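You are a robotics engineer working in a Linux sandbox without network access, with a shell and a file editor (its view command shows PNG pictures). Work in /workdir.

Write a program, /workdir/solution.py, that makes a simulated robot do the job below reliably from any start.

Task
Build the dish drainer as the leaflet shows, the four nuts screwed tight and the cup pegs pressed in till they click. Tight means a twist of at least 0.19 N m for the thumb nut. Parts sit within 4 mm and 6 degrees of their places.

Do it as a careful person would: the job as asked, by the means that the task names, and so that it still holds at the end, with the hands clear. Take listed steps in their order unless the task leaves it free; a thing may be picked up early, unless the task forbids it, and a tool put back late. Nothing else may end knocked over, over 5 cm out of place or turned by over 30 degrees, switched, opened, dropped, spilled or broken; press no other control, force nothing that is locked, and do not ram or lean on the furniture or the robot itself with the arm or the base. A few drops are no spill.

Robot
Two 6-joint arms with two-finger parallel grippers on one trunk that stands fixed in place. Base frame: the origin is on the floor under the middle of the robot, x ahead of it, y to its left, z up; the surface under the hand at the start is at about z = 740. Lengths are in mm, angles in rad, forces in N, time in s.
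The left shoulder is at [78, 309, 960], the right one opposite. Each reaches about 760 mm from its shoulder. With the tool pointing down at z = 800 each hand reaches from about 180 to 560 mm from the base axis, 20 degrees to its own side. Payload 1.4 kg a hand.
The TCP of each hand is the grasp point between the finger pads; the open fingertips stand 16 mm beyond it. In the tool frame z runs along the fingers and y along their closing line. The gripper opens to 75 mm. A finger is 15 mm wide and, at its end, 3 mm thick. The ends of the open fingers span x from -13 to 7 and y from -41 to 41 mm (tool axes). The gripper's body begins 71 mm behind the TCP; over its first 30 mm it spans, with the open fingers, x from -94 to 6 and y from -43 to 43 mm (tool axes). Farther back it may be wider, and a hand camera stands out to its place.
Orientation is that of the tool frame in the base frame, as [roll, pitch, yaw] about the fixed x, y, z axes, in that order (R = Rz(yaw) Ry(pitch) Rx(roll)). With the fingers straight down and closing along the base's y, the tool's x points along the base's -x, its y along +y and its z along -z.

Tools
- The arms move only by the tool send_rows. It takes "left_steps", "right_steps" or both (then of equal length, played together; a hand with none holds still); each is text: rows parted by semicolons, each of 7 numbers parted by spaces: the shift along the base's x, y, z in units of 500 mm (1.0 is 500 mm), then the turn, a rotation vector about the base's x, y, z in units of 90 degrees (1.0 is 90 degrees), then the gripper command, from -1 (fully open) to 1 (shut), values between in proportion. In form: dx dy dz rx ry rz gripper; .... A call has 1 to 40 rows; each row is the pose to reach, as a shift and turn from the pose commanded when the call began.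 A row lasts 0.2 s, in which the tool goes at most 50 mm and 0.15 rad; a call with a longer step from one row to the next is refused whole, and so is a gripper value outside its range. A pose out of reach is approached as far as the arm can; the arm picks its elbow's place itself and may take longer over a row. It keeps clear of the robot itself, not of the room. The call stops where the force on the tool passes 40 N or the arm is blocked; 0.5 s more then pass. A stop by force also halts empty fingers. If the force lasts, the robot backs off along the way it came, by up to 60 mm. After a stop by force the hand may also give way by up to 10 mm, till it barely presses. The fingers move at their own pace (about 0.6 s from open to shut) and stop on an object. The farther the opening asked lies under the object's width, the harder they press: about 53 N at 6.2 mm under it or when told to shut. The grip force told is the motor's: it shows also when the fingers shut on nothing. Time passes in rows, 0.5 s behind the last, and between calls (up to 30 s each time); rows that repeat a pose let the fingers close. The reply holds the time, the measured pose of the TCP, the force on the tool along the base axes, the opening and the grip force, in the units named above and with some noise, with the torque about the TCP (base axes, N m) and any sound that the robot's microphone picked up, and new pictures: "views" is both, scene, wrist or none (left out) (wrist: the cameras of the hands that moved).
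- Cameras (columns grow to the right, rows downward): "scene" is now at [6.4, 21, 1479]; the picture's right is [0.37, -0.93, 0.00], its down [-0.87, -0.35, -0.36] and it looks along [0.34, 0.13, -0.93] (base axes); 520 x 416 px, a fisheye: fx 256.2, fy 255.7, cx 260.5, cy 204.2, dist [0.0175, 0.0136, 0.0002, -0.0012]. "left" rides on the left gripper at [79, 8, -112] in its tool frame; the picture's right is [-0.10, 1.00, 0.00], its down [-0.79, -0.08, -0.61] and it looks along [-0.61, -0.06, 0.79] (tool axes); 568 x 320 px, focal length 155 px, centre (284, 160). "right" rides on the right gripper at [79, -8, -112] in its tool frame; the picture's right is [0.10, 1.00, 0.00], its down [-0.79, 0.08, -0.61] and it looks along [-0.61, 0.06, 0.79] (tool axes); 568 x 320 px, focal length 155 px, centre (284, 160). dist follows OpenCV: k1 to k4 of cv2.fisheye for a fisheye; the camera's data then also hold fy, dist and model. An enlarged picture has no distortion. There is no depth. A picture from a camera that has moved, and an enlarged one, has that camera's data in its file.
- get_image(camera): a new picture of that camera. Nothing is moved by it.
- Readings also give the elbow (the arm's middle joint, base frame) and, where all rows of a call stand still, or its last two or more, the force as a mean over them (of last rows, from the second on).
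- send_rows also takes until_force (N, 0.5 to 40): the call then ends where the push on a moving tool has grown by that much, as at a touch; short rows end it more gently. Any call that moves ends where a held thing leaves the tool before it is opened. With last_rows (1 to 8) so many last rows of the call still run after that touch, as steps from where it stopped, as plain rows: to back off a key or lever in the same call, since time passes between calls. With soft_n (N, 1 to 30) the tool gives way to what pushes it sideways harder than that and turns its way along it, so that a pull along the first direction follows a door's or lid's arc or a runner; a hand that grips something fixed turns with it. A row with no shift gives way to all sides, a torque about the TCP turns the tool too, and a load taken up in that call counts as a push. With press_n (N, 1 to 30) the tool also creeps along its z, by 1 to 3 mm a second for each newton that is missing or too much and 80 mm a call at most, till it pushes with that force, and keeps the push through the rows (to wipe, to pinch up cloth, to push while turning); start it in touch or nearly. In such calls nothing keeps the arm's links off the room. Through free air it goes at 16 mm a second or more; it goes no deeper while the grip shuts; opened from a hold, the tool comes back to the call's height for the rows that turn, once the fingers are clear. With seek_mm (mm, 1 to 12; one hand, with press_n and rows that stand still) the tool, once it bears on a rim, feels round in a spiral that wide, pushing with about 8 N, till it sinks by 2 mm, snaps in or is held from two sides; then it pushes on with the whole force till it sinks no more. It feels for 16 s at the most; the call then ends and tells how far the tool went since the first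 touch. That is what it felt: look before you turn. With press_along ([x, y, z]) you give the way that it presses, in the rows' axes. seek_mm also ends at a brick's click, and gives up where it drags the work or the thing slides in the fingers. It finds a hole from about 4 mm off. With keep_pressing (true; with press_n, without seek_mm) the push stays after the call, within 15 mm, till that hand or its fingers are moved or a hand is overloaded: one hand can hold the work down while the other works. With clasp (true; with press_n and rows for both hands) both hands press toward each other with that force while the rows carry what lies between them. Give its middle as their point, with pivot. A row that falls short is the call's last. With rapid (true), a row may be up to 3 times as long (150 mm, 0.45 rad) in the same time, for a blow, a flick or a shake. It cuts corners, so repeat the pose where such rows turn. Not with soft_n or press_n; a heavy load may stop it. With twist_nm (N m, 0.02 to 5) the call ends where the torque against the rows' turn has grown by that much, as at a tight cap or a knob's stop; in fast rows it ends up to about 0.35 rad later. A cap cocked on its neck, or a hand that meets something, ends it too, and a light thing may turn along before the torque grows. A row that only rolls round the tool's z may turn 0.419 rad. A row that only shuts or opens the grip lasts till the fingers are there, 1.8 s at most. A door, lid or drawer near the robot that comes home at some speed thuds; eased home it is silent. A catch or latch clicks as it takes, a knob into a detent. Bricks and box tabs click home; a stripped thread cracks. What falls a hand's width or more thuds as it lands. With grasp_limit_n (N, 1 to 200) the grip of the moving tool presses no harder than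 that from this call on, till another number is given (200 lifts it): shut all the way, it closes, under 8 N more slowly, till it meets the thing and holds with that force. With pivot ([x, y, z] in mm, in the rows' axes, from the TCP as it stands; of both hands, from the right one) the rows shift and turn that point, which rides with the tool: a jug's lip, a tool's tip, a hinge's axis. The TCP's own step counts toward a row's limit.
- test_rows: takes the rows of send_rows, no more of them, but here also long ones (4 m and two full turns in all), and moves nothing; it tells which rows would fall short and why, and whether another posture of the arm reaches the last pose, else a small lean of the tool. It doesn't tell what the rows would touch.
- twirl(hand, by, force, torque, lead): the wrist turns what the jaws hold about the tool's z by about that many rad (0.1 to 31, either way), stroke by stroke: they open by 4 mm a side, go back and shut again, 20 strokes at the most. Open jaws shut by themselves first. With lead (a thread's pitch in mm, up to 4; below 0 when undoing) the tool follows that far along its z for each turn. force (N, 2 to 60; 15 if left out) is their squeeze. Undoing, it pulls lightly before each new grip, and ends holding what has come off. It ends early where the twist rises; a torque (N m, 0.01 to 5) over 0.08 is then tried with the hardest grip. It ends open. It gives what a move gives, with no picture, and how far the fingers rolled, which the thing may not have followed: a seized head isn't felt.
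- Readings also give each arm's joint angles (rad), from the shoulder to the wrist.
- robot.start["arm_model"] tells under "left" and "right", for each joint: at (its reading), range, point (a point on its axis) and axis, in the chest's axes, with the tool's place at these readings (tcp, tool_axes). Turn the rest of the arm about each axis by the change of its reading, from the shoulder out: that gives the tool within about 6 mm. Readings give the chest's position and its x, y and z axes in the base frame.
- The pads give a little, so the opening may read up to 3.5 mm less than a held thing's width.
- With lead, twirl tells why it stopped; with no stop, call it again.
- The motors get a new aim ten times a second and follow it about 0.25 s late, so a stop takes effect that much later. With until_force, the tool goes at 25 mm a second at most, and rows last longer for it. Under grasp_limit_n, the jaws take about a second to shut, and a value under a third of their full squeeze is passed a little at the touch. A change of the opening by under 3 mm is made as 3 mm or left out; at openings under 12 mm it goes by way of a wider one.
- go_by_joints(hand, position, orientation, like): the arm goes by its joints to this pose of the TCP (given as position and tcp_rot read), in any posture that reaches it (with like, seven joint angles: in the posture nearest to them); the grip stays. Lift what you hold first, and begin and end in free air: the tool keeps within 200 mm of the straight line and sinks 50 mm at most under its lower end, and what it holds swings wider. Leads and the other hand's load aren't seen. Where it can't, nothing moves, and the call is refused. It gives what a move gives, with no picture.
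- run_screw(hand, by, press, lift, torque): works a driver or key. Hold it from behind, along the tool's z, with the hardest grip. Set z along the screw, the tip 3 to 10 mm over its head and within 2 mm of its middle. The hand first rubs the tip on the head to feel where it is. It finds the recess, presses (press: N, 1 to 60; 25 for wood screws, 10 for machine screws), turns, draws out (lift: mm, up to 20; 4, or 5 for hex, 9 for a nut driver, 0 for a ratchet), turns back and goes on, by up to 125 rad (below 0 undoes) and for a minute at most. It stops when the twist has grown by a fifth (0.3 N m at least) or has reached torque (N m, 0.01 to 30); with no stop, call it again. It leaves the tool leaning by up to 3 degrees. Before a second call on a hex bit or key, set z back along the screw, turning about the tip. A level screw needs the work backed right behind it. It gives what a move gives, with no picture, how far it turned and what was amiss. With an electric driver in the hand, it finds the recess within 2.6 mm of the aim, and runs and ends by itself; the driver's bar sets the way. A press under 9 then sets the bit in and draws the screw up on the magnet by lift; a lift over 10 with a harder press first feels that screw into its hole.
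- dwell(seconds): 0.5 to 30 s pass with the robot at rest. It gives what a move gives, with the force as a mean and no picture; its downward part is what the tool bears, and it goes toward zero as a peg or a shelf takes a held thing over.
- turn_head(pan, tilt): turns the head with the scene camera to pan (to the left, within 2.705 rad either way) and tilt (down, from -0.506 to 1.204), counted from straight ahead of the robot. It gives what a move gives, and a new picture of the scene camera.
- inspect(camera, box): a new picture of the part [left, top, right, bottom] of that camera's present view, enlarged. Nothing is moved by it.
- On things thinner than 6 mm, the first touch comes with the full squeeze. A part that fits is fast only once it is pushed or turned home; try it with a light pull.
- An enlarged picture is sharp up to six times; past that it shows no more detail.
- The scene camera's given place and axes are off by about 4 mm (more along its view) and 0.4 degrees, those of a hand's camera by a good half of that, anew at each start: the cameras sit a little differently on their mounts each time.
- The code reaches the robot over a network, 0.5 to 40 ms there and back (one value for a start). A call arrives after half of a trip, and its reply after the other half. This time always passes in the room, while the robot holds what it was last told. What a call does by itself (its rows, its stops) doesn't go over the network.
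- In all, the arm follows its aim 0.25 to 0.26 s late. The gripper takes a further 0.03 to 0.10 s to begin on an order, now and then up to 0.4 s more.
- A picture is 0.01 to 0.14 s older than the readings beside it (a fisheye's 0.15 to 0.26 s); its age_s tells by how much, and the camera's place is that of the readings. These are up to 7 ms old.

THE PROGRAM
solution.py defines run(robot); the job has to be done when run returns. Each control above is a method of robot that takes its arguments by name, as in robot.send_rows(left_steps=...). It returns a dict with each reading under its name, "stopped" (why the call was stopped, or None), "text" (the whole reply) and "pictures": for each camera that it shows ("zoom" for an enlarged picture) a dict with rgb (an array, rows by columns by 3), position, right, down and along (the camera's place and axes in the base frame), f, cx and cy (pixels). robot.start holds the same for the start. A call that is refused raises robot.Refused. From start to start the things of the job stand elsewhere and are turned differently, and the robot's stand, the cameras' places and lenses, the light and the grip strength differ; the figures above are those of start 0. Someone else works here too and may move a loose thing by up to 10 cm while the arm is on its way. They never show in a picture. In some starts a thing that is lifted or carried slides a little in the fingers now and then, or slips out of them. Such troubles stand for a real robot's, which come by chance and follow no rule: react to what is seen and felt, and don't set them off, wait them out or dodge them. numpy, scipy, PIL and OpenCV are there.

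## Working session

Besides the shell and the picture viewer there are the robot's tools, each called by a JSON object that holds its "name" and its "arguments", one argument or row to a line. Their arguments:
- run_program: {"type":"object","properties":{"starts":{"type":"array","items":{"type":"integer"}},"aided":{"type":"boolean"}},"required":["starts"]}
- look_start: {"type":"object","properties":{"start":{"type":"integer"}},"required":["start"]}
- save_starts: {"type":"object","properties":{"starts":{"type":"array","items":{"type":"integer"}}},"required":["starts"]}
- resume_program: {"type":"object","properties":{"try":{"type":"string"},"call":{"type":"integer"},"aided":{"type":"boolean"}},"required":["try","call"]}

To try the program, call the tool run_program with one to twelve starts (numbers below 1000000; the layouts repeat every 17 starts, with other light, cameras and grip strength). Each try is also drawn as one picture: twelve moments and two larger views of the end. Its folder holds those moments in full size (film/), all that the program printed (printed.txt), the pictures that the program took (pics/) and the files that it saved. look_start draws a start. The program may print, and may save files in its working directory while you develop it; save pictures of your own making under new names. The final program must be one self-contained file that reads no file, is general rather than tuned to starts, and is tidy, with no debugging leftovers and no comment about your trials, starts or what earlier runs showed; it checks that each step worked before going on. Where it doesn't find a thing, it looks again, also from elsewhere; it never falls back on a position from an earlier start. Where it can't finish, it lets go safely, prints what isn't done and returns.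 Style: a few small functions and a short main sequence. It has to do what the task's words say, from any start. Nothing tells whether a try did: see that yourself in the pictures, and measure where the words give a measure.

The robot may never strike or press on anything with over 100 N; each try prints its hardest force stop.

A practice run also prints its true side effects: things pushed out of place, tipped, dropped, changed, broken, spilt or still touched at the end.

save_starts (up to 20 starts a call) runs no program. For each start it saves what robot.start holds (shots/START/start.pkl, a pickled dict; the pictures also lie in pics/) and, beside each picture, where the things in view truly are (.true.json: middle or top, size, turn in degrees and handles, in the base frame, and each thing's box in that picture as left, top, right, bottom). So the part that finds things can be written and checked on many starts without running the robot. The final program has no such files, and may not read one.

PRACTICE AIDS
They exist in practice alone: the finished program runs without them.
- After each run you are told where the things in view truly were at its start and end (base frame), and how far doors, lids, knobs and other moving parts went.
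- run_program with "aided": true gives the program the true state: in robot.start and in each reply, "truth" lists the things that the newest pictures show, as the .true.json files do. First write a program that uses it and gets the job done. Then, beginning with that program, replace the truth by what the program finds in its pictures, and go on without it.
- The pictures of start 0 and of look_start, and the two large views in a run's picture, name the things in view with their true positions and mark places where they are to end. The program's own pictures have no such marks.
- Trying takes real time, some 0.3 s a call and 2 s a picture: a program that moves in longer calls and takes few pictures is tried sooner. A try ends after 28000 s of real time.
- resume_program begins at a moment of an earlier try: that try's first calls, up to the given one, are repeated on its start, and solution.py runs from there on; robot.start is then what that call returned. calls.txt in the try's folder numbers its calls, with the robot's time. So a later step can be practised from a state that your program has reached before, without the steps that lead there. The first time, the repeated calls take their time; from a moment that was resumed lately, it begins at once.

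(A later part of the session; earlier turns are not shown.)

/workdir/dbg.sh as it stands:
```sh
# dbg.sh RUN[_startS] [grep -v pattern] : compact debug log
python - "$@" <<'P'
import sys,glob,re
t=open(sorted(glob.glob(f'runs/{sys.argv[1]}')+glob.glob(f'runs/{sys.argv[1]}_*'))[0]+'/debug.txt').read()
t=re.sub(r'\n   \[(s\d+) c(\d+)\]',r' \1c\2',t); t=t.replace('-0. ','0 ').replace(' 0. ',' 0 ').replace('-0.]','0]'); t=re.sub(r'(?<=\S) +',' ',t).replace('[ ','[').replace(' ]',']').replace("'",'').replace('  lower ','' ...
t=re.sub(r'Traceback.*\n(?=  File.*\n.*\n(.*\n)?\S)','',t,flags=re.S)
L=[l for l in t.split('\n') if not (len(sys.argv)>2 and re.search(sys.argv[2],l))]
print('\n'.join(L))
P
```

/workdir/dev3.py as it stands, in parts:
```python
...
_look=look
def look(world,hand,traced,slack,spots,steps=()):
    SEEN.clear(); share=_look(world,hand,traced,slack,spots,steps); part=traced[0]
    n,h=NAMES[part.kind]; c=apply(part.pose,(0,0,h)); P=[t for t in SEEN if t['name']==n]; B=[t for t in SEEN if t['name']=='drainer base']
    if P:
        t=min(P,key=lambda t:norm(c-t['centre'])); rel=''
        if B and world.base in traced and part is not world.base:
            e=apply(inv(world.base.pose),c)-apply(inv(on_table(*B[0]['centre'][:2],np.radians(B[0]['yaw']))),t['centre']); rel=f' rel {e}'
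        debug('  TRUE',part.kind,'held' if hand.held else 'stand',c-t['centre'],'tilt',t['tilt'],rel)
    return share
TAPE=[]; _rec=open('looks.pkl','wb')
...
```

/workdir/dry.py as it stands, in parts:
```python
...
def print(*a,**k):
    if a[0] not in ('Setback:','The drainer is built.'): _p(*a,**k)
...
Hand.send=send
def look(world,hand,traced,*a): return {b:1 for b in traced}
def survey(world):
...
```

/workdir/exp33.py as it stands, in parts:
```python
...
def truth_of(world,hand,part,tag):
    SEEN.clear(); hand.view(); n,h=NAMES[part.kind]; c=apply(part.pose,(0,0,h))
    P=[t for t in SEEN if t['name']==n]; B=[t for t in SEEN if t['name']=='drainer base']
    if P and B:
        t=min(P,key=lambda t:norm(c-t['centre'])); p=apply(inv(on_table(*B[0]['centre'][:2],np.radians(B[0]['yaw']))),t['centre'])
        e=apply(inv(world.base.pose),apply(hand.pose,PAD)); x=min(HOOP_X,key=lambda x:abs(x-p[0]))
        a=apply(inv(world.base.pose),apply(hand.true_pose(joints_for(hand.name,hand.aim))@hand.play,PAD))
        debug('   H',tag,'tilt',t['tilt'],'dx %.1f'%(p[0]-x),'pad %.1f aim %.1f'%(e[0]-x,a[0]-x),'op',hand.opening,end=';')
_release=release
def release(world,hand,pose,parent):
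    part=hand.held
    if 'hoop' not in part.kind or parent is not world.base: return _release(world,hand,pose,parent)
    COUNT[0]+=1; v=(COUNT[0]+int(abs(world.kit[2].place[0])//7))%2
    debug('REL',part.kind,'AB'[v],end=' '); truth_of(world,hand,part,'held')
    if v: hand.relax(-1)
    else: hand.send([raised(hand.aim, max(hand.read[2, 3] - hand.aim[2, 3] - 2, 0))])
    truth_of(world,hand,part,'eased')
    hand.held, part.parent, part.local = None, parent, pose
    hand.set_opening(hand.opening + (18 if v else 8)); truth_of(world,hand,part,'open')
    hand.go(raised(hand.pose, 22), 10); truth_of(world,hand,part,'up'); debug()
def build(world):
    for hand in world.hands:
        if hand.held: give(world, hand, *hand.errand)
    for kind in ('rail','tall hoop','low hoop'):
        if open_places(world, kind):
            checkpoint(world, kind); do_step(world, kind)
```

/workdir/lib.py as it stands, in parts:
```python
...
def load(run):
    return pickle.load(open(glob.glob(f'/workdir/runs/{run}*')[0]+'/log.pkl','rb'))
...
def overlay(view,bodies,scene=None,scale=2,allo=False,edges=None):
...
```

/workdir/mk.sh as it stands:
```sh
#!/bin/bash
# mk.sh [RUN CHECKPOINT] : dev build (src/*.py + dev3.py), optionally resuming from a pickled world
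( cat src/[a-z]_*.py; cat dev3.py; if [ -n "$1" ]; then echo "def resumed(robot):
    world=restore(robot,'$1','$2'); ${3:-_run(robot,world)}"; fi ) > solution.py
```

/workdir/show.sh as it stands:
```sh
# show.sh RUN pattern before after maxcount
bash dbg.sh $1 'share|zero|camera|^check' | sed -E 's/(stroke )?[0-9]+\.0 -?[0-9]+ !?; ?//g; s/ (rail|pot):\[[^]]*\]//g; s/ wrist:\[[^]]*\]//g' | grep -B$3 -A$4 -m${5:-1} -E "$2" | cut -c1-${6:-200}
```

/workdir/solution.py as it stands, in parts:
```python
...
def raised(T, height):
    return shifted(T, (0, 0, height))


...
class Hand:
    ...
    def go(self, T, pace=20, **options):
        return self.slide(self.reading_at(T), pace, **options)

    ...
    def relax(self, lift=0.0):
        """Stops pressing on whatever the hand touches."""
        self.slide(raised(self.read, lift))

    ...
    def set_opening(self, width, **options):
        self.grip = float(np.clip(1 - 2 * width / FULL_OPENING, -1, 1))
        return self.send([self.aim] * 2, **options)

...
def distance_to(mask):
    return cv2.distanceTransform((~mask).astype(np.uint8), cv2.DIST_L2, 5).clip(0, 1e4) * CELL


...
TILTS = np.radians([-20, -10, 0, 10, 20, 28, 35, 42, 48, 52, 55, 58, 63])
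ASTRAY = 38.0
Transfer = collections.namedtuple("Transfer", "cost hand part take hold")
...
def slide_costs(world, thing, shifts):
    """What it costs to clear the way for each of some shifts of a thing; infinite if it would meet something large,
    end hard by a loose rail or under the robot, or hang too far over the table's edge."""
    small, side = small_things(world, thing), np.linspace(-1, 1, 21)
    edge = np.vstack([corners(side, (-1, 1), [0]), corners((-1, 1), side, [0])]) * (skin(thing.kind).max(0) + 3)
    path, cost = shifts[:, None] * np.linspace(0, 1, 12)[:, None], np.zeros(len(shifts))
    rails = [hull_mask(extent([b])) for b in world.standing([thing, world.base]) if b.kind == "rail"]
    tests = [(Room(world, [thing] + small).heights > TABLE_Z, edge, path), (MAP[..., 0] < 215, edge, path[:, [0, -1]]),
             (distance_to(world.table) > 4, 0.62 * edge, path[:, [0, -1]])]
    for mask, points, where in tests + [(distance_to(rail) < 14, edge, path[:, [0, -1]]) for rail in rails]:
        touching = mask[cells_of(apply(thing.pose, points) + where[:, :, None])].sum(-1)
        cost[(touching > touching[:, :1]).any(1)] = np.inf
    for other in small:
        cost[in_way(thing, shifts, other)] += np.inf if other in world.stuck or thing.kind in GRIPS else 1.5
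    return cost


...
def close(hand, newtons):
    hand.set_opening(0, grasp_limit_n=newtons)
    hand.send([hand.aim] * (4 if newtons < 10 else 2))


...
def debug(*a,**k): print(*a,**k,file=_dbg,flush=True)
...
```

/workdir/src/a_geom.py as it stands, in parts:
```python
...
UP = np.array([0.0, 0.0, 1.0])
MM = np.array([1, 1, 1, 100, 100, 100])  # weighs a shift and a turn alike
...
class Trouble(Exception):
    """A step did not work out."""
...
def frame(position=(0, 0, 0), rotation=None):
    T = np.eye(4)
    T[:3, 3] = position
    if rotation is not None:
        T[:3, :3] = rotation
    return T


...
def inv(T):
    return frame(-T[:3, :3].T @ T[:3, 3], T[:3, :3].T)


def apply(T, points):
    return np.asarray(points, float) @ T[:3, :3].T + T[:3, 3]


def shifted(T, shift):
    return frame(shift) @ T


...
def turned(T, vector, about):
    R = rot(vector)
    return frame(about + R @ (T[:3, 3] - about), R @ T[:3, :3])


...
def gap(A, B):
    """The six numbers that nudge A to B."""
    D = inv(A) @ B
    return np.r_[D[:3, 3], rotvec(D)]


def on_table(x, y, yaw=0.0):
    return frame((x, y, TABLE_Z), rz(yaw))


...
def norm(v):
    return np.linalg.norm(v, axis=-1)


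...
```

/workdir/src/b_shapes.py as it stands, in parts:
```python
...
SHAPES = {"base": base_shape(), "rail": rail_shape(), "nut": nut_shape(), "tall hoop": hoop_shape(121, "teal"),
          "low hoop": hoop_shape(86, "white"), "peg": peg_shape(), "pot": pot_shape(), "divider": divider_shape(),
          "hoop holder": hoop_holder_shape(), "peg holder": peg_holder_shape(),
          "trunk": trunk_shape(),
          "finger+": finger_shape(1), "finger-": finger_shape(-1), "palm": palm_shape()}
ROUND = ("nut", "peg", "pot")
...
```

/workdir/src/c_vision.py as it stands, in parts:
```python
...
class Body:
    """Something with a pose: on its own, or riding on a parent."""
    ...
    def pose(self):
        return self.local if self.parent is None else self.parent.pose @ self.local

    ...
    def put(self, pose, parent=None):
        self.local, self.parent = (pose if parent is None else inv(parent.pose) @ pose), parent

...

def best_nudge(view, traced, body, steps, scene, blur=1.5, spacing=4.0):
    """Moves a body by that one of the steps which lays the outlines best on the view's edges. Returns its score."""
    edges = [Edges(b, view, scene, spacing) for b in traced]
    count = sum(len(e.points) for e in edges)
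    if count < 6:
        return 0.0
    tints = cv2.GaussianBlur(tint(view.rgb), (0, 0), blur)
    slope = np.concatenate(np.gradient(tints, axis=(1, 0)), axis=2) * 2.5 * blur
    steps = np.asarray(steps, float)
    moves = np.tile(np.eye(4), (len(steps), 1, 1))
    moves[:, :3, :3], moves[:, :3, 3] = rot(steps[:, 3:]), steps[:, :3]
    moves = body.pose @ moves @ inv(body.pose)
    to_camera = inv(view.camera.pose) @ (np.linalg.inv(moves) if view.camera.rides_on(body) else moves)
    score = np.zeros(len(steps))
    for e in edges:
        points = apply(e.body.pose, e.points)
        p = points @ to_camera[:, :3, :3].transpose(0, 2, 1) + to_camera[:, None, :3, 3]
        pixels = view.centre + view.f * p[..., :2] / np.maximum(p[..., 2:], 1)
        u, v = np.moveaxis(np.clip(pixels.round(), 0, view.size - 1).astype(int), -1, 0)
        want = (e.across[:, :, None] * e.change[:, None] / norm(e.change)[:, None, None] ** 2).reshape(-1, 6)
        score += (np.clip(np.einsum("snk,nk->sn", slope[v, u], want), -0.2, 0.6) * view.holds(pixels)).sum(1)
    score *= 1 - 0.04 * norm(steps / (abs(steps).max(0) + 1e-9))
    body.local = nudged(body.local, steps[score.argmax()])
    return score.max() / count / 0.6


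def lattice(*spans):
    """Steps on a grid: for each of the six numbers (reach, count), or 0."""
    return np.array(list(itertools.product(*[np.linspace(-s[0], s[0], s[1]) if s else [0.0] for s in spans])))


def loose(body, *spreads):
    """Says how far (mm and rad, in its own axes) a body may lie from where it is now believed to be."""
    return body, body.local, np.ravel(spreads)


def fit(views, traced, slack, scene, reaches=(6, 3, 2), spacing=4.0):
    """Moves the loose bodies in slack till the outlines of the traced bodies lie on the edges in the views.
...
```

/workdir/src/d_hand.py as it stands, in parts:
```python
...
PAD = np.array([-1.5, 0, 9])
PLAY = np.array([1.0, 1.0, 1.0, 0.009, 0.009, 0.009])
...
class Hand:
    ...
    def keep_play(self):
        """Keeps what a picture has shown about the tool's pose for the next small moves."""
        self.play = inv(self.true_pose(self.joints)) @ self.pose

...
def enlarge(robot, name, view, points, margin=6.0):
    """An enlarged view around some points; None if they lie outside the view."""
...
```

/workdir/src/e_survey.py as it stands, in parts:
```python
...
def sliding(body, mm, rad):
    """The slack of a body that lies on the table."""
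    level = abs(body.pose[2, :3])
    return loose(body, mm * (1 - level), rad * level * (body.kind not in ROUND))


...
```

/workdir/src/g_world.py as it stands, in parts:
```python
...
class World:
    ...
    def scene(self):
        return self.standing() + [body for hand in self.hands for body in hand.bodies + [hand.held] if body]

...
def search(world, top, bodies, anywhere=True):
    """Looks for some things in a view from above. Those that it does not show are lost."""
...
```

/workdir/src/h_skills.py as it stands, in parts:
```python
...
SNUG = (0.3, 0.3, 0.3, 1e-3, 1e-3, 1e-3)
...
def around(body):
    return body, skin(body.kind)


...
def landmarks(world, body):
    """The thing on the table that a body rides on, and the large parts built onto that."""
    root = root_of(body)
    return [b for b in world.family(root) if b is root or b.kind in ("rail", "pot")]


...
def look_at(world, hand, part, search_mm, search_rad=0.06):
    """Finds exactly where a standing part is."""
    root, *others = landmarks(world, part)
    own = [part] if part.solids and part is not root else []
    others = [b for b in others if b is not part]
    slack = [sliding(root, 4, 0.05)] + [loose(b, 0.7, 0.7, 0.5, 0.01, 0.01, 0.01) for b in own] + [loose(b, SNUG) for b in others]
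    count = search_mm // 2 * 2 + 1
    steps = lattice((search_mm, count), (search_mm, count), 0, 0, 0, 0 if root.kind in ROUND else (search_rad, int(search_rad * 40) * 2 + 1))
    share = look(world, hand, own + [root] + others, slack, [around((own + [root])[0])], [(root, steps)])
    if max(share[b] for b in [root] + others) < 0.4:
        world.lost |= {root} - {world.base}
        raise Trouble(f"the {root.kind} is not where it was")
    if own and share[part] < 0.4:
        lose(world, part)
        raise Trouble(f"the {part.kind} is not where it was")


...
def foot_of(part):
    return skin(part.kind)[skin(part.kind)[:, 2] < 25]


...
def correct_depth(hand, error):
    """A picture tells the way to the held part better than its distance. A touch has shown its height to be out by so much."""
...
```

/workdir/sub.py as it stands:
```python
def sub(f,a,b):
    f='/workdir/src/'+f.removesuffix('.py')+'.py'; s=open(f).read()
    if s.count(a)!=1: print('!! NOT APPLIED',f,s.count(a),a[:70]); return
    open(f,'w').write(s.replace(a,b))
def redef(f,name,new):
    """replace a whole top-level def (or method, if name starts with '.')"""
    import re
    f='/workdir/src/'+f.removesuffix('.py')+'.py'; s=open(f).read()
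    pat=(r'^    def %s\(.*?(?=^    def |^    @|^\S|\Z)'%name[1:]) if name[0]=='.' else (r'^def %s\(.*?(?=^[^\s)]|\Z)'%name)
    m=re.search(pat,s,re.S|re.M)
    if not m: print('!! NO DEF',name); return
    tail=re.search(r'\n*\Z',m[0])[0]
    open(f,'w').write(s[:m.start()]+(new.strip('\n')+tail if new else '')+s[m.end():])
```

View /workdir/v/a.png

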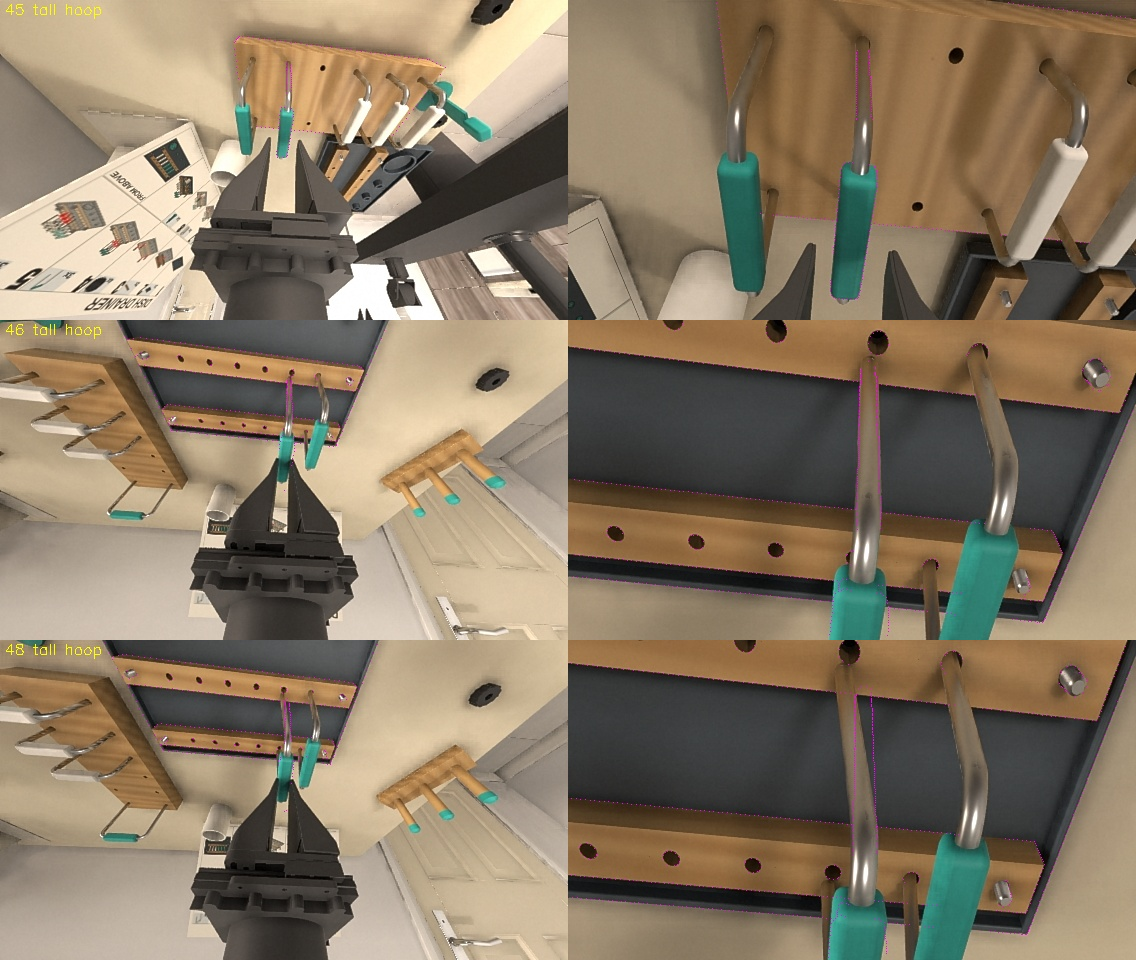

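```bash
cd /workdir && bash show.sh 050_start2 SETBACK 14 26 1 170 | grep -v REL
```

```text
  miss [3.8 -3.8 2.9 -6.9 -5.1 -2.9]
  look {low hoop: 0.78, base: 0.92, rail: 0.97} pinch:[0.7 0 0.3 3.4 0 -2.9] base:[0.2 0.2 0 0 0 -0.9] s60c553
  TRUE low hoop held [-6.5 4.9 0.7] tilt 0 rel [0.4 0 0.7]
  miss [-0.3 -0.8 -0.6 -1. 2.3 4.2]
  look {low hoop: 0.81, base: 0.88, rail: 0.97} pinch:[0.7 0 0.3 3.9 0 -2.7] base:[0 0 0 0 0 0.1] s61c557
  TRUE low hoop held [-6.6 5.2 0.2] tilt 0 rel [0 -0.1 0.2]
  miss [0.7 -0.9 -1.1 -4. -4.4 -1.3]
24.2 0 -0.5; lower 19.6 0 -0.5; lower 19.8 1 7.1; lower 19.9 2 5.8; lower 16.6 0 -0.8; lower 12.4 0 0.5; lower 7.4 0 1.0; lower 3.3 0 0.5; lower 1.5 0 0.7; lower 0.2 0 3.
  look {low hoop: 0.81, base: 0.86, rail: 0.96} pinch:[0 0 0.1 1.8 0 -1.3] base:[0.1 0.3 0 0 0 -0.7] s62c571
  TRUE low hoop held [-5.9 4.6 0] tilt 0 rel [0.4 0.3 0]
  seated 0 0 [0 -0.5 0.7 -0.2 -3.5 -0.2]
  look {low hoop: 0.16, base: 0.9, rail: 0.96} base:[0.6 0.1 0 0 0 0.4] low hoop:[0.9 0 0 -0.1 10.1 6.9] s63c580
  TRUE low hoop stand [-5.6 5.5 -0.7] tilt 4 rel [-1. 0.6 -0.7]
SETBACK the low hoop is not where it was [<lambda>, build, do_step, add_part, carry, give, g, look_at] 580
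find low hoop 0.81 [706. -186.1 740.] s64c595
CHECKPOINT low_hoop 595
shift [0. 0 0.] base inf
CHECKPOINT low_hoop3 595
plan low hoop 1.6083660768916705 right [395.9 -210.1 745.] [17. 38. 8.8]
  look {low hoop: 0.75, hoop holder: 0.98} hoop holder:[0.2 -0.8 0 0 0 -4.7] low hoop:[-0.2 -0.1 0 1.1 -1.7 -0.1] s65c601
  TRUE low hoop stand [-3.2 5.3 0.5] tilt 0 
  look {low hoop: 0.77, hoop holder: 0.98} hoop holder:[-0.2 0.3 0 0 0 -0.8] low hoop:[0 0 0 0.8 1.2 -0.2] s66c604
  TRUE low hoop stand [-3.4 5.6 0.4] tilt 0 
  there low hoop [-1.4 0.1 -1.2] [0.4 0.3 -0.1 0.7 1. -5.8]
  lifted low hoop 10.9 [-0.4 0.2 -2.1] 1.5
  look {low hoop: 0.68, base: 0.91, rail: 0.93} pinch:[-0.1 0 0.2 1.7 0 -3.5] base:[-1.1 -0.2 0 0 0 3.] s67c617
  TRUE low hoop held [-6. 5.5 0.5] tilt 1 rel [0.1 0.3 0.5]
  miss [3.9 -2.6 2.2 -8.9 -4.9 5.3]
  look {low hoop: 0.69, base: 0.91, rail: 0.94} pinch:[-0.1 0 0.2 2.8 0 -4.] base:[-0.2 0 0 0 0 0] s68c621
  TRUE low hoop held [-5.3 5.4 0.3] tilt 1 rel [0.4 0.9 0.3]
  miss [3.5 -3. -1. -10.1 -10.8 3.5]
  look {low hoop: 0.66, base: 0.9, rail: 0.94} pinch:[0 0 0.1 3.9 0 -3.7] base:[0.6 0.7 0 0 0 -1.2] s69c625
  TRUE low hoop held [-5.6 4.9 0.2] tilt 1 rel [0.3 0 0.2]
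  miss [2.5 -4. 0 -8.1 -12. 2.1]
  look {low hoop: 0.65, base: 0.89, rail: 0.93} pinch:[0 0 0.1 4. 0 -3.8] base:[0.1 0.1 0 0 0 0.1] s70c629
  TRUE low hoop held [-5.2 4.7 0.1] tilt 1 rel [0.5 0.2 0.1]
  miss [2.6 -3.8 -0.2 -9. -9.6 1.6]
  look {low hoop: 0.68, base: 0.88, rail: 0.94} pinch:[-0.1 0 0.2 4.4 0 -3.8] base:[-0.1 -0.2 0 0 0 0.2] s71c633
  TRUE low hoop held [-5.7 5.3 0.5] tilt 1 rel [0.1 -0.1 0.5]
  miss [2.9 -3. 0.2 -7.6 -5.7 1.1]
```

```bash
cd /workdir && bash show.sh 050_start14 SETBACK 7 3 2 170 | grep -v REL; echo; for s in 2 3 5 11 14 15; do grep -A2 lifted runs/050_start$s/debug.txt >/dev/null; bash dbg.sh 050_start$s 'look' | grep -A1 lifted | grep -v '^--' | paste - - | sed -E 's/ +lifted //; s/TRUE.*held//; s/rel.*//; s/\[[^]]*\] ([-0-9.]+)\t/\1/' | awk -v s=$s '{printf "%s | ", $0} END {print ""}' | cut -c1-900; done
```

```text
  miss [-0.2 0 4. 2.5 1.2 1.4]
8.1 0 0.7; lower 2.0 0 1.4; lower -1.8 0 1.7; lower -2.2 1 5.4;
  look {nut: 0.82} nut:[-0.5 0.1 0 0 0 0] s8c169
  TRUE nut stand [-1.7 6.4 0] tilt 0 
rest nut [419.3 29.6 740.] [600. 270. 740.] 3.6536798759738396 left
  look {nut: 0.0} nut:[0. 0 0. 0 0. 0.] s9c174
  TRUE nut stand [1.3 73.6 0] tilt 0 
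SETBACK the nut is not where it was [<lambda>, build, do_step, slide_aside, carry, take, approach, g, look_at] 174
find nut 0.78 [419. -45.2 740.] s10c188
CHECKPOINT rail 188
rest nut [419. -45.2 740.] [600. 270. 740.] 4.034534296183091 left
--
22.2 0 -3.0; lower 17.8 0 -0.1; lower 14.1 0 0.3; lower 9.5 0 0.1; lower 5.7 0 1.2; lower 1.3 0 1.3; lower 0.4 1 4.8;
  look {tall hoop: 0.8, base: 0.96, rail: 0.97} pinch:[0.2 0 0.1 2.7 0 -2.1] base:[-0.6 0.1 0 0 0 0.5] s47c474
  TRUE tall hoop held [-0.5 -1.3 1.1] tilt 1 rel [0.8 -0.1 1.1]
  seated 0 0 [0.6 -0.1 1.3 4.5 1.2 3.2]
  look {tall hoop: 0.18, base: 0.97, rail: 0.96} base:[0.6 0.5 0 0 0 1.] tall hoop:[1. 0.1 0 -1.2 12.2 9.2] s48c483
  TRUE tall hoop stand [-0.5 0.1 -0.2] tilt 4 rel [-1.2 -0.4 -0.2]
SETBACK the tall hoop is not where it was [<lambda>, build, do_step, add_part, carry, give, g, look_at] 483
find tall hoop 0.52 [476.1 16.7 740.] s49c497
CHECKPOINT tall_hoop 497
shift [0. 0 0.] base inf

nut 24.1 0.1   [-15. 10. -1.9] tilt 1  | nut 24.1 1.2   [-1.3 4.2 -1.9] tilt 1  | rail 23.5 1.6   [-9.5 1.2 -0.5] tilt 1  | rail 23.5 1.4   [-9.5 2.3 0.4] tilt 1  | tall hoop 11.2 1.5   [-8.6 3.6 -0.6] tilt 2  | tall hoop 11.2 1.5   [-8.1 3.5 0.6] tilt 1  | nut 24.5 0.0   [-3.4 5.6 0] tilt 1  | tall hoop 11.2 1.6   [-6.8 4.3 0.2] tilt 1  | low hoop 10.9 1.0   [-6.8 5.6 0.2] tilt 1  | low hoop 10.9 1.5   [-6. 5.5 0.5] tilt 1  | 
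nut 24.8 1.7   [-6.4 -7.2 -1.9] tilt 1  | rail 23.4 1.9   [-6.2 -6. -0.4] tilt 0  | rail 23.8 1.8   [-4.9 -5.1 1.] tilt 0  | tall hoop 11.2 3.7   [-4.1 -5.4 2.] tilt 1  | divider 10.9 0.7   [-5.8 -6.7 -0.8] tilt 0  | tall hoop 11.2 1.1   [-4.3 -5.9 0] tilt 1  | tall hoop 11.2 1.8   [-5.4 -5.6 -0.3] tilt 1  | tall hoop 11.2 2.3   [-4.8 2.7 -9.3] tilt 2  | nut 24.8 1.4   [-6.1 -1.3 -0.2] tilt 0  | 
nut 24.8 2.0   [-1.8 8.5 -2.] tilt 0  | rail 23.5 1.6   [-2.8 3.9 0.5] tilt 0  | rail 23.3 2.9   [-3.1 1.9 1.] tilt 2  | tall hoop 11.1 1.5   [-2.2 2.9 -0.6] tilt 1  | tall hoop 11.1 -0.1   [-3.7 1.8 0.5] tilt 1  | tall hoop 11.1 0.8   [-2.8 1.3 1.] tilt 1  | low hoop 10.9 -0.3   [-1.2 2. 0] tilt 1  | low hoop 10.9 1.7   [-1.3 2.1 0.7] tilt 1  | low hoop 10.9 2.3   [-1.8 2.4 0.8] tilt 0  | 
nut 24.7 1.2   [-5. -2.2 -0.5] tilt 0  | nut 24.2 1.1   [-2.9 4.6 -1.5] tilt 1  | rail 23.4 2.4   [-3.4 0.3 0.4] tilt 1  | rail 23.5 2.3   [-3.6 0.2 -0.3] tilt 0  | tall hoop 11.0 -0.3   [-3.6 0.5 1.2] tilt 1  | divider 11.0 -0.3   [-3. -1.4 -1.3] tilt 1  | tall hoop 10.8 0.1   [-4.4 -0.4 11.6] tilt 1  | 
nut 24.8 0.3   [-2.1 4.1 -3.] tilt 1  | nut 24.8 0.3   [-1. 6.2 -2.] tilt 1  | nut 24.4 0.4   [-1.2 5.9 -4.] tilt 0  | rail 23.4 1.0   [-1.4 0.2 0] tilt 0  | rail 23.4 1.2   [-1.6 0.7 0.6] tilt 0  | tall hoop 11.2 1.3   [-0.9 -0.6 0.9] tilt 1  | tall hoop 11.2 1.8   [-0.5 -1.1 0.8] tilt 1  | tall hoop 11.2 -0.9   [11.4 -0.4 -8.2] tilt 2  | tall hoop 11.2 1.4   [1.3 -0.5 0.1] tilt 1  | low hoop 10.9 1.2   [0.6 -0.7 0.5] tilt 1  | low hoop 11.2 0.9   [1. -0.3 1.] tilt 1  | low hoop 10.9 0.6   [0.9 0.3 0.3] tilt 0  | 
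nut 24.6 0.8   [-4.6 3.5 -1.7] tilt 0  | nut 24.3 1.9   [-9.6 8.2 -2.] tilt 1  | rail 23.2 1.5   [-10.8 2.2 3.9] tilt 1  | rail 23.5 2.1   [-9.5 4. 1.3] tilt 1  | tall hoop 11.1 2.4   [-6.9 5.1 0.6] tilt 0  | tall hoop 11.1 1.0   [-5.8 4.7 0.8] tilt 1  | 
```

```bash
cd /workdir && python - <<'E'
exec(open('sub.py').read())
sub('f_plan','(distance_to(world.table) > 4, 0.62 * edge, path[:, [0, -1]])]','(distance_to(world.table) > OVERHANG.get(thing.kind, 12), edge, path[:, [0, -1]])]')
sub('f_plan','ASTRAY = 38.0','ASTRAY, OVERHANG = 38.0, {"base": 36, "hoop holder": 60}')
s=open('exp33.py').read()
a=s.index("    if v: hand.relax(-1)"); b=s.index("def build")
s=s[:a]+'''    hand.relax(-1)
    if v: close(hand,2); truth_of(world,hand,part,'soft')
    hand.held, part.parent, part.local = None, parent, pose
    for more in (3.3,3.3,8):
        hand.set_opening(hand.opening + more); truth_of(world,hand,part,'open')
    hand.go(raised(hand.pose, 22), 10); truth_of(world,hand,part,'up'); debug()
'''+s[b:]
s=s.replace("'AB'[v]","'CD'[v]").replace("'pad %.1f aim %.1f'%(e[0]-x,a[0]-x),","")
open('exp33.py','w').write(s)
E
grep CHECKPOINT runs/050_start5/debug.txt | head -8; ./mk.sh 050_start5 tall_hoop "build(world)" && cat exp33.py >> solution.py; python -c "import ast;ast.parse(open('solution.py').read())"
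```

```text
CHECKPOINT rail 104
CHECKPOINT rail2 164
CHECKPOINT rail1 209
CHECKPOINT rail0 254
CHECKPOINT tall_hoop 254
CHECKPOINT tall_hoop3 254
CHECKPOINT tall_hoop2 309
CHECKPOINT tall_hoop1 361
```

{"name": "resume_program", "arguments": {
  "try": "050_start5",
  "call": 254,
  "aided": true
}}

```text
start 5: the program ran to its end; ended at 876 s after 420 calls; force stops 0; side effects: none; picture: runs/051_start5/film.png
truly, at the start (base frame, mm): drainer base middle [529.0, 60.0, 761.0], turned -89.0 degrees; drainer rail middle [492.0, 257.0, 750.0], turned -1.0 degrees; drainer rail middle [665.0, 315.0, 750.0], turned 173.0 degrees; tall hoop middle [585.0, -195.0, 806.0], turned 0.0 degrees; tall hoop middle [543.0, -195.0, 806.0], turned 0.0 degrees; tall hoop middle [501.0, -195.0, 806.0], turned 0.0 degrees; low hoop middle [459.0, -195.0, 788.0], turned 0.0 degrees; low hoop middle [417.0, -195.0, 788.0], turned 0.0 degrees; low hoop middle [375.0, -195.0, 788.0], turned 0.0 degrees; cutlery pot middle [503.0, -333.0, 780.0], turned 152.0 degrees; pot divider middle [393.0, -315.0, 790.0], turned 2.0 degrees; thumb nut middle [321.0, 359.0, 747.0], turned 48.0 degrees; thumb nut middle [312.0, 275.0, 747.0], turned -56.0 degrees; thumb nut middle [433.0, 320.0, 747.0], turned 151.0 degrees; thumb nut middle [352.0, -38.0, 747.0], turned 136.0 degrees; cup peg middle [437.0, 437.0, 795.0], turned -93.0 degrees
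truly, at the end (base frame, mm): drainer base middle [382.0, 22.0, 761.0], turned -90.0 degrees; drainer rail middle [460.0, 22.0, 759.0], turned -90.0 degrees; drainer rail middle [380.0, 22.0, 759.0], turned 90.0 degrees; tall hoop middle [420.0, 42.0, 810.0], turned -90.0 degrees; tall hoop middle [420.0, 73.0, 810.0], turned -90.0 degrees; tall hoop middle [420.0, 107.0, 810.0], turned -90.0 degrees; low hoop middle [419.0, -63.0, 792.0], turned -90.0 degrees; low hoop middle [419.0, -29.0, 792.0], turned -90.0 degrees; low hoop middle [419.0, 5.0, 792.0], turned -90.0 degrees; cutlery pot middle [503.0, -333.0, 780.0], turned 152.0 degrees; pot divider middle [393.0, -315.0, 790.0], turned 2.0 degrees; thumb nut middle [321.0, 359.0, 747.0], turned 48.0 degrees; thumb nut middle [312.0, 275.0, 747.0], turned -56.0 degrees; thumb nut middle [433.0, 320.0, 747.0], turned 151.0 degrees; thumb nut middle [383.0, 343.0, 747.0], turned 136.0 degrees; cup peg middle [437.0, 437.0, 795.0], turned -93.0 degrees
real time 247
```

```bash
cd /workdir && grep -hE '^(REL|SETBACK)' runs/051*/debug.txt | sed 's/   H //g; s/tilt /t/g' | cut -c1-230
```

```text
REL tall hoop D held t0 dx 0.0 op 11.1;soft t0 dx 1.0 op 12.0;open t0 dx 0.0 op 14.9;open t0 dx 0.0 op 17.8;open t0 dx 0.0 op 25.8;up t0 dx 0.0 op 25.8;
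REL tall hoop C held t0 dx 0.0 op 11.1;open t0 dx 0.0 op 14.3;open t1 dx 1.0 op 17.2;open t1 dx 1.0 op 25.2;up t1 dx 1.0 op 25.2;
REL tall hoop D held t0 dx 0.0 op 11.1;soft t0 dx 0.0 op 12.0;open t0 dx 0.0 op 14.9;open t1 dx -1.0 op 17.8;open t1 dx -1.0 op 25.8;up t1 dx -1.0 op 25.8;
REL low hoop C held t0 dx 0.0 op 10.9;open t0 dx 0.0 op 14.1;open t2 dx 1.0 op 17.0;open t2 dx 1.0 op 25.0;up t2 dx 1.0 op 25.0;
REL low hoop D held t0 dx 0.0 op 10.9;soft t0 dx 0.0 op 11.8;open t0 dx 0.0 op 14.7;open t0 dx 0.0 op 17.8;open t0 dx 0.0 op 25.8;up t0 dx 0.0 op 25.8;
REL low hoop C held t0 dx 1.0 op 10.9;open t0 dx 0.0 op 14.1;open t0 dx 0.0 op 17.0;open t0 dx 0.0 op 25.0;up t0 dx 0.0 op 25.0;
```

```bash
cd /workdir && cat lib.py | head -30; ls runs/050_start11/pics | head -5; ls runs/050_start11/pics | wc -l; du -sh runs; df -h . | tail -1; nproc
```

```text
import glob, pickle, os
for _f in sorted(glob.glob('/workdir/src/[a-z]_*.py')):
    exec(compile(open(_f).read(),_f,'exec'))
from PIL import Image
np.set_printoptions(precision=2,suppress=True,linewidth=170)
def load(run):
    return pickle.load(open(glob.glob(f'/workdir/runs/{run}*')[0]+'/log.pkl','rb'))
def readpose(r,h): return frame(r[h+'_position'],Rotation.from_euler('xyz',r[h+'_tcp_rot']).as_matrix())
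def overlay(view,bodies,scene=None,scale=2,allo=False,edges=None):
    im=cv2.resize(view.rgb,None,fx=scale,fy=scale,interpolation=cv2.INTER_CUBIC)
    def dots(px,col):
        for p in px:
            x,y=((p+0.5)*scale-0.5).round().astype(int)
            if 0<=x<im.shape[1] and 0<=y<im.shape[0]: im[y,x]=col; 
    for b in bodies:
        if allo:
            for s in b.solids:
                old=s.traced; s.traced=True
            P,_,_=outline(b,view,2.0); px,d=view.project(P); dots(px[d>20],(255,0,255))
        else:
            e=Edges(b,view,scene or bodies,1.5); dots(e.pixels(),(255,0,255))
    return im
def grid(ims,cols,out):
    h=max(i.shape[0] for i in ims);w=max(i.shape[1] for i in ims)
    M=np.zeros((h*((len(ims)+cols-1)//cols),w*cols,3),np.uint8)
    for k,i in enumerate(ims): M[(k//cols)*h:(k//cols)*h+i.shape[0],(k%cols)*w:(k%cols)*w+i.shape[1]]=i
    Image.fromarray(M).save(out)
def hand_bodies(T,opening):
    tool=Body('palm',T)
    return [tool,Body('finger+',frame((0,opening/2,0)),tool),Body('finger-',frame((0,-opening/2,0)),tool)]
000_left.json
000_left.png
000_right.json
000_right.png
000_scene.json
464
5.9G	runs
/dev/vda        252G  7.4G   74G  10% /
2
```

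```bash
cd /workdir && cat > rp.py <<'E'
# replay of recorded looks: exec after lib.py.  recs(run) -> list; play(rec, fn=None, before=None)
import sys
K=np.array([1,1,1,1e3,1e3,1e3])
def debug(*a,**k): pass
LAST=[]
def snap(views,bodies,world,tag=''): LAST[:]=[views,bodies,world]
for _c in (Body,Solid,Hand,World): setattr(sys.modules['__main__'],_c.__name__,_c)
Body.__setstate__=lambda s,d:s.__dict__.update(d,solids=SHAPES.get(d['kind'],[]))
NAMES={'rail':('drainer rail',10),'nut':('thumb nut',7),'tall hoop':('tall hoop',61),'low hoop':('low hoop',43.5),'peg':('cup peg',50),'pot':('cutlery pot',40),'divider':('pot divider',50),'base':('drainer base',21),'hoop holder':('hoop holder',17),'peg holder':('peg holder',10)}
def recs(run):
    d=glob.glob(f'/workdir/runs/{run}*')[0]; ix=d+'/sums.pkl'
    if not os.path.exists(ix): pickle.dump({int(cv2.imread(f).sum(dtype=np.int64)):f for f in glob.glob(d+'/pics/*.png')},open(ix,'wb'))
    sums=pickle.load(open(ix,'rb')); out=[]; f=open(d+'/looks.pkl','rb')
    while True:
        try: name,call,shot,blob,tape=pickle.load(f)
        except EOFError: return out
        w,args=pickle.loads(blob); part=args[0].held if name=='sight' else args[1]
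        out.append(dict(run=run,name=name,call=call,shot=shot,blob=blob,tape=tape,sums=sums,kind=part.kind,wide=name=='sight' and args[2],parent=(args[1] if name=='sight' else part.parent) and (args[1] if name=='sight' else part.parent).kind))
class Tape:
    Refused=KeyError
    def __init__(s,rec):
        s.q=[{**r,'pictures':{n:{**p,'rgb':cv2.imread(rec['sums'][p['rgb']])[...,::-1].copy()} for n,p in r['pictures'].items()}} for r in rec['tape']]; s.all=list(s.q)
    def send_rows(s,**k): return s.all[0]
    def inspect(s,**k):
        z=s.all[1:]; s.n=getattr(s,'n',-1)+1; return z[min(s.n,len(z)-1)]
def play(rec,before=None):
    world,args=pickle.loads(rec['blob']); t=Tape(rec); hand=args[0]; part=hand.held if rec['name']=='sight' else args[1]
    for o in world.hands+[world]: o.robot=t
    if before: before(world,hand,part)
    try: globals()[rec['name']](world,*args); err=None
    except Trouble as e: err=str(e)
    return world,hand,part,err,[x for r in t.all for x in r.get('truth') or []]
def error(world,part,truth):
    n,h=NAMES[part.kind]; c=apply(part.pose,(0,0,h)); P=[t for t in truth if t['name']==n]; B=[t for t in truth if t['name']=='drainer base']
    if not P: return None
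    t=min(P,key=lambda t:norm(c-t['centre']))
    if B and world.base in LAST[1] and part is not world.base:
        return apply(inv(world.base.pose),c)-apply(inv(on_table(*B[0]['centre'][:2],np.radians(B[0]['yaw']))),t['centre'])
    return np.array([np.nan,np.nan,c[2]-t['centre'][2]])
def shot(name='v/a.png'):
    views,bodies,world=LAST; im=np.hstack([overlay(v,bodies,world.scene(),1) for v in views])
    if name: cv2.imwrite(name,im[...,::-1])
    return im
E
cat > /tmp/t.py <<'E'
exec(open('lib.py').read()); exec(open('rp.py').read())
R=[r for r in recs('050_start11') if r['wide']]
for r in R[-8:]:
    w,h,p,e,t=play(r); print(r['shot'],r['kind'],e,error(w,p,t),gap(frame(PAD),h.pinch.local)*K)
E
time python /tmp/t.py
```

```text
32 tall hoop None [ 0.08 -0.4   1.22] [-0.08  0.1  -0.19 -0.04 -0.01  1.85]
35 tall hoop None [-0.53 -1.33  0.64] [ 0.39 -0.02  0.13  4.71  0.   -1.02]
39 divider None [ nan  nan -1.3] [-0.58  0.   -0.44  2.05  1.74  1.05]
46 tall hoop None [-0.2  -2.03 11.61] [ 0.6   0.07 -0.   -3.07  0.02  1.96]
50 tall hoop None [-3.66  2.24 11.82] [ -1.24  -0.41   0.22  10.86  -0.02 -13.16]
54 tall hoop None [-4.58  0.36 11.06] [ -0.83  -0.42   0.36  12.19  -0.02 -12.42]
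57 tall hoop the tall hoop or its place is not to be seen [-4.89  0.41 11.31] [-0.52 -0.35  0.26  3.17 -0.01 -8.59]
59 tall hoop None [-4.65  0.36 11.3 ] [ -0.85  -0.4    0.26   9.02  -0.03 -11.62]
real	0m3.317s
user	0m4.564s
sys	0m0.092s
```

```bash
cd /workdir && python - <<'E'
exec(open('sub.py').read())
redef('h_skills','look','''
def look(world, hand, view, traced, slack, spots):
    """Fits some bodies to a view of the hand's camera and to enlargements of some spots (body, points)."""
    scene, slack = world.scene(), [loose(hand.wrist, 1.5 * PLAY)] + slack
    fit([view], traced, slack, scene, (4, 3, 2), 3)
    views = [view] + [v for v in (enlarge(world.robot, hand.name, view, apply(b.pose, p)) for b, p in spots) if v]
    share, _ = fit(views, traced, slack, scene, (5, 3, 2))
    hand.keep_play()
    debug("  look", {b.kind: round(float(s), 2) for b, s in share.items()}, *[f"{b.kind}:{gap(T, b.local) * K}" for b, T, _ in slack])  # DEV
    snap(views, traced, world, traced[0].kind)  # DEV
    return share
''')
sub('h_skills','''    slack = [sliding(root, 4, 0.05)] + [loose(b, 0.7, 0.7, 0.5, 0.01, 0.01, 0.01) for b in own] + [loose(b, SNUG) for b in others]
    count = search_mm // 2 * 2 + 1
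    steps = lattice((search_mm, count), (search_mm, count), 0, 0, 0, 0 if root.kind in ROUND else (search_rad, int(search_rad * 40) * 2 + 1))
    share = look(world, hand, own + [root] + others, slack, [around((own + [root])[0])], [(root, steps)])
''','''    slack = [sliding(root, 4, 0.05)] + [loose(b, 0.7, 0.7, 0.5, 0.01, 0.04, 0.01) for b in own] + [loose(b, SNUG) for b in others]
    view, shift = hand.view(), (search_mm, search_mm // 2 * 2 + 1)
    turn = 0 if root.kind in ROUND else (search_rad, int(search_rad * 40) * 2 + 1)
    best_nudge(view, own + [root] + others, root, lattice(shift, shift, 0, 0, 0, turn), world.scene(), spacing=3)
    if "hoop" in part.kind and own:
        best_nudge(view, own, part, lattice(0, 0, 0, 0, (0.08, 17), 0), world.scene(), spacing=3)
    share = look(world, hand, view, own + [root] + others, slack, [around((own + [root])[0])])
''')
redef('h_skills','sight','''
def note_slide(world, hand, view):
    """Searches widely for how the held part sits in the fingers. If it has slid, that is its seat from now on."""
    part, before = hand.held, hand.pinch.local
    best_nudge(view, [part], hand.pinch, lattice((9, 13), 0, (16, 17), 0, (0.18, 13), 0), world.scene(), spacing=2, bias=0.01)
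    fit([view], [part], [loose(hand.pinch, 3, 0.3, 3, 0.008, 0.05, 0.008)], world.scene(), (3, 2), 2)
    slide = gap(frame(PAD), hand.pinch.local)
    debug("  slide", slide * K)  # DEV
    if norm(slide * MM) > 5:
        correct_depth(hand, 0)
    else:
        hand.pinch.local = before


def sight(world, hand, parent, wide):
    """Finds how the held part sits in the fingers, and where the thing is that it goes into."""
    part, view, neighbours = hand.held, hand.view(), landmarks(world, parent) if parent else []
    slack = [(hand.pinch, frame(PAD), [1.5, 0.3, 1.5, 0.008, 0.001 if "hoop" in part.kind else 0.04, 0.008])]
    slack += [sliding(parent, 1.5, 0.01)] + [loose(b, SNUG) for b in neighbours[1:]] if parent else []
    if wide:
        note_slide(world, hand, view)
    if wide and parent:
        best_nudge(view, neighbours, parent, lattice((14, 15), (14, 15), 0, 0, 0, (0.03, 5)), world.scene(), spacing=3)
    spots = [around(part)] if part.kind in ("rail", "nut") else [(part, np.vstack([foot_of(part), foot_of(part) - 20 * UP]))]
    share = look(world, hand, view, [part] + neighbours, slack, spots)
    if share[part] < 0.3 or (parent and share[parent] < 0.25):
        raise Trouble(f"the {part.kind} or its place is not to be seen")
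''')
sub('c_vision','blur=1.5, spacing=4.0):','blur=1.5, spacing=4.0, bias=0.04):')
sub('c_vision','score *= 1 - 0.04 *','score *= 1 - bias *')
s=open('dev3.py').read()
s=s.replace('''def look(world,hand,traced,slack,spots,steps=()):
    SEEN.clear(); share=_look(world,hand,traced,slack,spots,steps); part=traced[0]''','''def look(world,hand,view,traced,slack,spots):
    SEEN[:]=TAPE[-1].get('truth') or []; share=_look(world,hand,view,traced,slack,spots); part=traced[0]''')
open('dev3.py','w').write(s)
s=open('dry.py').read()
s=s.replace("def look(world,hand,traced,*a): return {b:1 for b in traced}","def look(world,hand,view,traced,*a): return {b:1 for b in traced}\ndef best_nudge(*a,**k): pass\ndef note_slide(*a): pass\nHand.view=lambda s:None")
open('dry.py','w').write(s)
E
cat > ts.py <<'E'
exec(open('lib.py').read()); exec(open('rp.py').read())
SL=[]
def debug(*a,**k):
    if a and a[0]=='  slide': SL.append(a[1])
runs=sys.argv[2:]; kinds=sys.argv[1]
for run in runs:
  prev=None
  for r in recs(run):
    first=r['wide'] and prev is not None and prev['name']=='look_at'; prev=r
    if not first or not re.search(kinds,r['kind']): continue
    out=[]
    for s,th in ((0,0),(6,0),(12,0),(10,.12),(5,-.12)):
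        def before(w,h,p): p.put(shifted(turned(p.pose,th*h.pose[:3,1],h.pinch.place),s*UP),h.pinch)
        w,h,p,e,t=play(r,before); foot=p.place-h.camera.place
        if s==0: foot0=foot; E=error(w,p,t); out.append(f'{SL[-1][[0,2,4]].round(0)} z{E[2]:.0f} |')
        else: out.append('ERR' if e else f'{norm((foot-foot0)[:2]):.0f}/{(foot-foot0)[2]:.0f}')
    print(run[-2:],r['shot'],r['kind'],*out)
E
export OMP_NUM_THREADS=1; (python ts.py . 050_start11 050_start5 050_start2 > /tmp/o1 & python ts.py . 050_start14 050_start3 > /tmp/o2; wait; cat /tmp/o1 /tmp/o2 | sort -k3,4 -s)
```

```text
t3 41 divider [-2.  3.  7.] z-1 | 1/-2 1/-2 1/-3 1/-2
11 39 divider [-5.  6. 30.] z-8 | 0/-0 1/5 0/2 1/4
t5 52 low hoop [  1.  -4. -81.] z3 | 0/-0 4/1 7/-1 7/5
t5 59 low hoop [  2.  -4. -68.] z4 | 1/-0 5/4 5/-3 7/5
t5 66 low hoop [  1.  -6. -21.] z6 | 3/-9 5/-5 1/2 11/4
t2 59 low hoop [  2.  -4. -50.] z3 | 4/-1 2/9 3/1 9/8
t2 67 low hoop [  1.  -4. -46.] z4 | 1/-0 4/0 3/2 11/7
14 93 low hoop [  0.  -4. -46.] z4 | 2/3 3/6 3/0 7/2
14 100 low hoop [-2.  4. -0.] z1 | 2/1 0/12 1/2 13/7
14 107 low hoop [  1.  -4. -55.] z3 | 0/1 0/3 5/2 4/6
t5 3 nut [   3.   -3. -150.] z1 | 2/-0 2/0 2/0 2/-4
t2 42 nut [ -6.   6. -28.] z-7 | 2/4 3/5 1/1 1/3
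t3 3 nut [  -4.    7. -119.] z-9 | 1/-2 4/5 4/5 2/2
t3 124 nut [  3.  -2. 109.] z1 | 0/0 2/-1 0/0 1/0
t2 3 nut [-1.  3. 92.] z-4 | 2/-2 2/-2 0/0 2/-1
14 3 nut [-1.  4. 59.] z-6 | 1/-0 1/-0 1/-0 1/-1
t2 7 nut [-3.  4. 89.] z-5 | 1/-0 1/-0 0/0 0/1
14 7 nut [-3.  4. 30.] z-6 | 0/-0 0/-0 1/0 1/-1
14 13 nut [-3.  4. 28.] z-6 | 1/1 2/2 3/2 1/-1
11 3 nut [-4.  6. 89.] z-6 | 1/-0 0/1 0/0 2/-1
11 7 nut [-4.  6. 29.] z-7 | 0/-1 1/2 3/3 1/-1
t5 10 rail [ 1. -1.  7.] z0 | 0/0 0/0 0/0 0/0
t5 17 rail [ 1. -0. 10.] z1 | 0/0 0/0 0/0 0/0
t2 14 rail [ 0. -0. -2.] z-1 | 0/0 0/0 0/0 0/0
t2 21 rail [ 1.  1. -0.] z0 | 0/-0 0/-0 0/-0 0/-0
14 27 rail [ 0.  1. -1.] z1 | 0/-0 0/-0 0/-0 0/-0
t3 10 rail [ 1. -1.  6.] z-0 | 0/0 0/0 0/0 0/0
t3 17 rail [ 1. -0. 12.] z1 | 0/0 0/0 0/0 0/0
11 14 rail [-0.  0. -1.] z0 | 0/-0 0/-0 0/-0 0/-0
14 20 rail [-1. -0. -2.] z0 | 0/-0 0/-0 0/0 0/0
11 22 rail [0. 1. 3.] z-0 | 0/-0 0/-0 0/-0 0/-0
11 32 tall hoop [  0.  -6. -19.] z7 | 1/6 3/15 9/-4 6/10
11 46 tall hoop [-0. -0.  1.] z12 | 0/6 0/12 6/-4 1/11
t5 24 tall hoop [-2.  0. 13.] z-1 | 2/10 1/11 4/1 6/15
t5 31 tall hoop [-1.  1. 12.] z0 | 0/6 2/24 5/2 5/14
t5 41 tall hoop [-3.  2.  5.] z1 | 5/-3 0/12 4/-1 14/6
t2 28 tall hoop [ -0.  -2. -12.] z-1 | 0/6 6/8 2/-0 7/15
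t2 35 tall hoop [-2.  4. 11.] z1 | 1/6 2/25 2/1 10/16
t2 49 tall hoop [-1. -0. 12.] z0 | 1/6 1/12 4/-1 7/16
14 34 tall hoop [ -3.  -4. -22.] z1 | 0/6 3/22 2/-1 10/10
14 44 tall hoop [ -1.  -8. -11.] z8 | 1/-2 0/10 4/-5 5/7
14 52 tall hoop [  1.  -8. -42.] z-1 | 1/5 2/11 9/2 7/11
14 83 tall hoop [-2.  0. 18.] z0 | 1/5 1/17 5/0 9/10
t3 34 tall hoop [ -1.   3. -58.] z-0 | 3/-0 0/-0 37/4 4/-2
t3 51 tall hoop [-2.  3.  6.] z0 | 1/6 1/6 8/-2 9/10
t3 58 tall hoop [ 1. -1. 16.] z-0 | 0/6 0/12 12/1 5/6
t3 67 tall hoop [  7. -14. -58.] z3 | 1/2 1/5 6/-8 4/8
```

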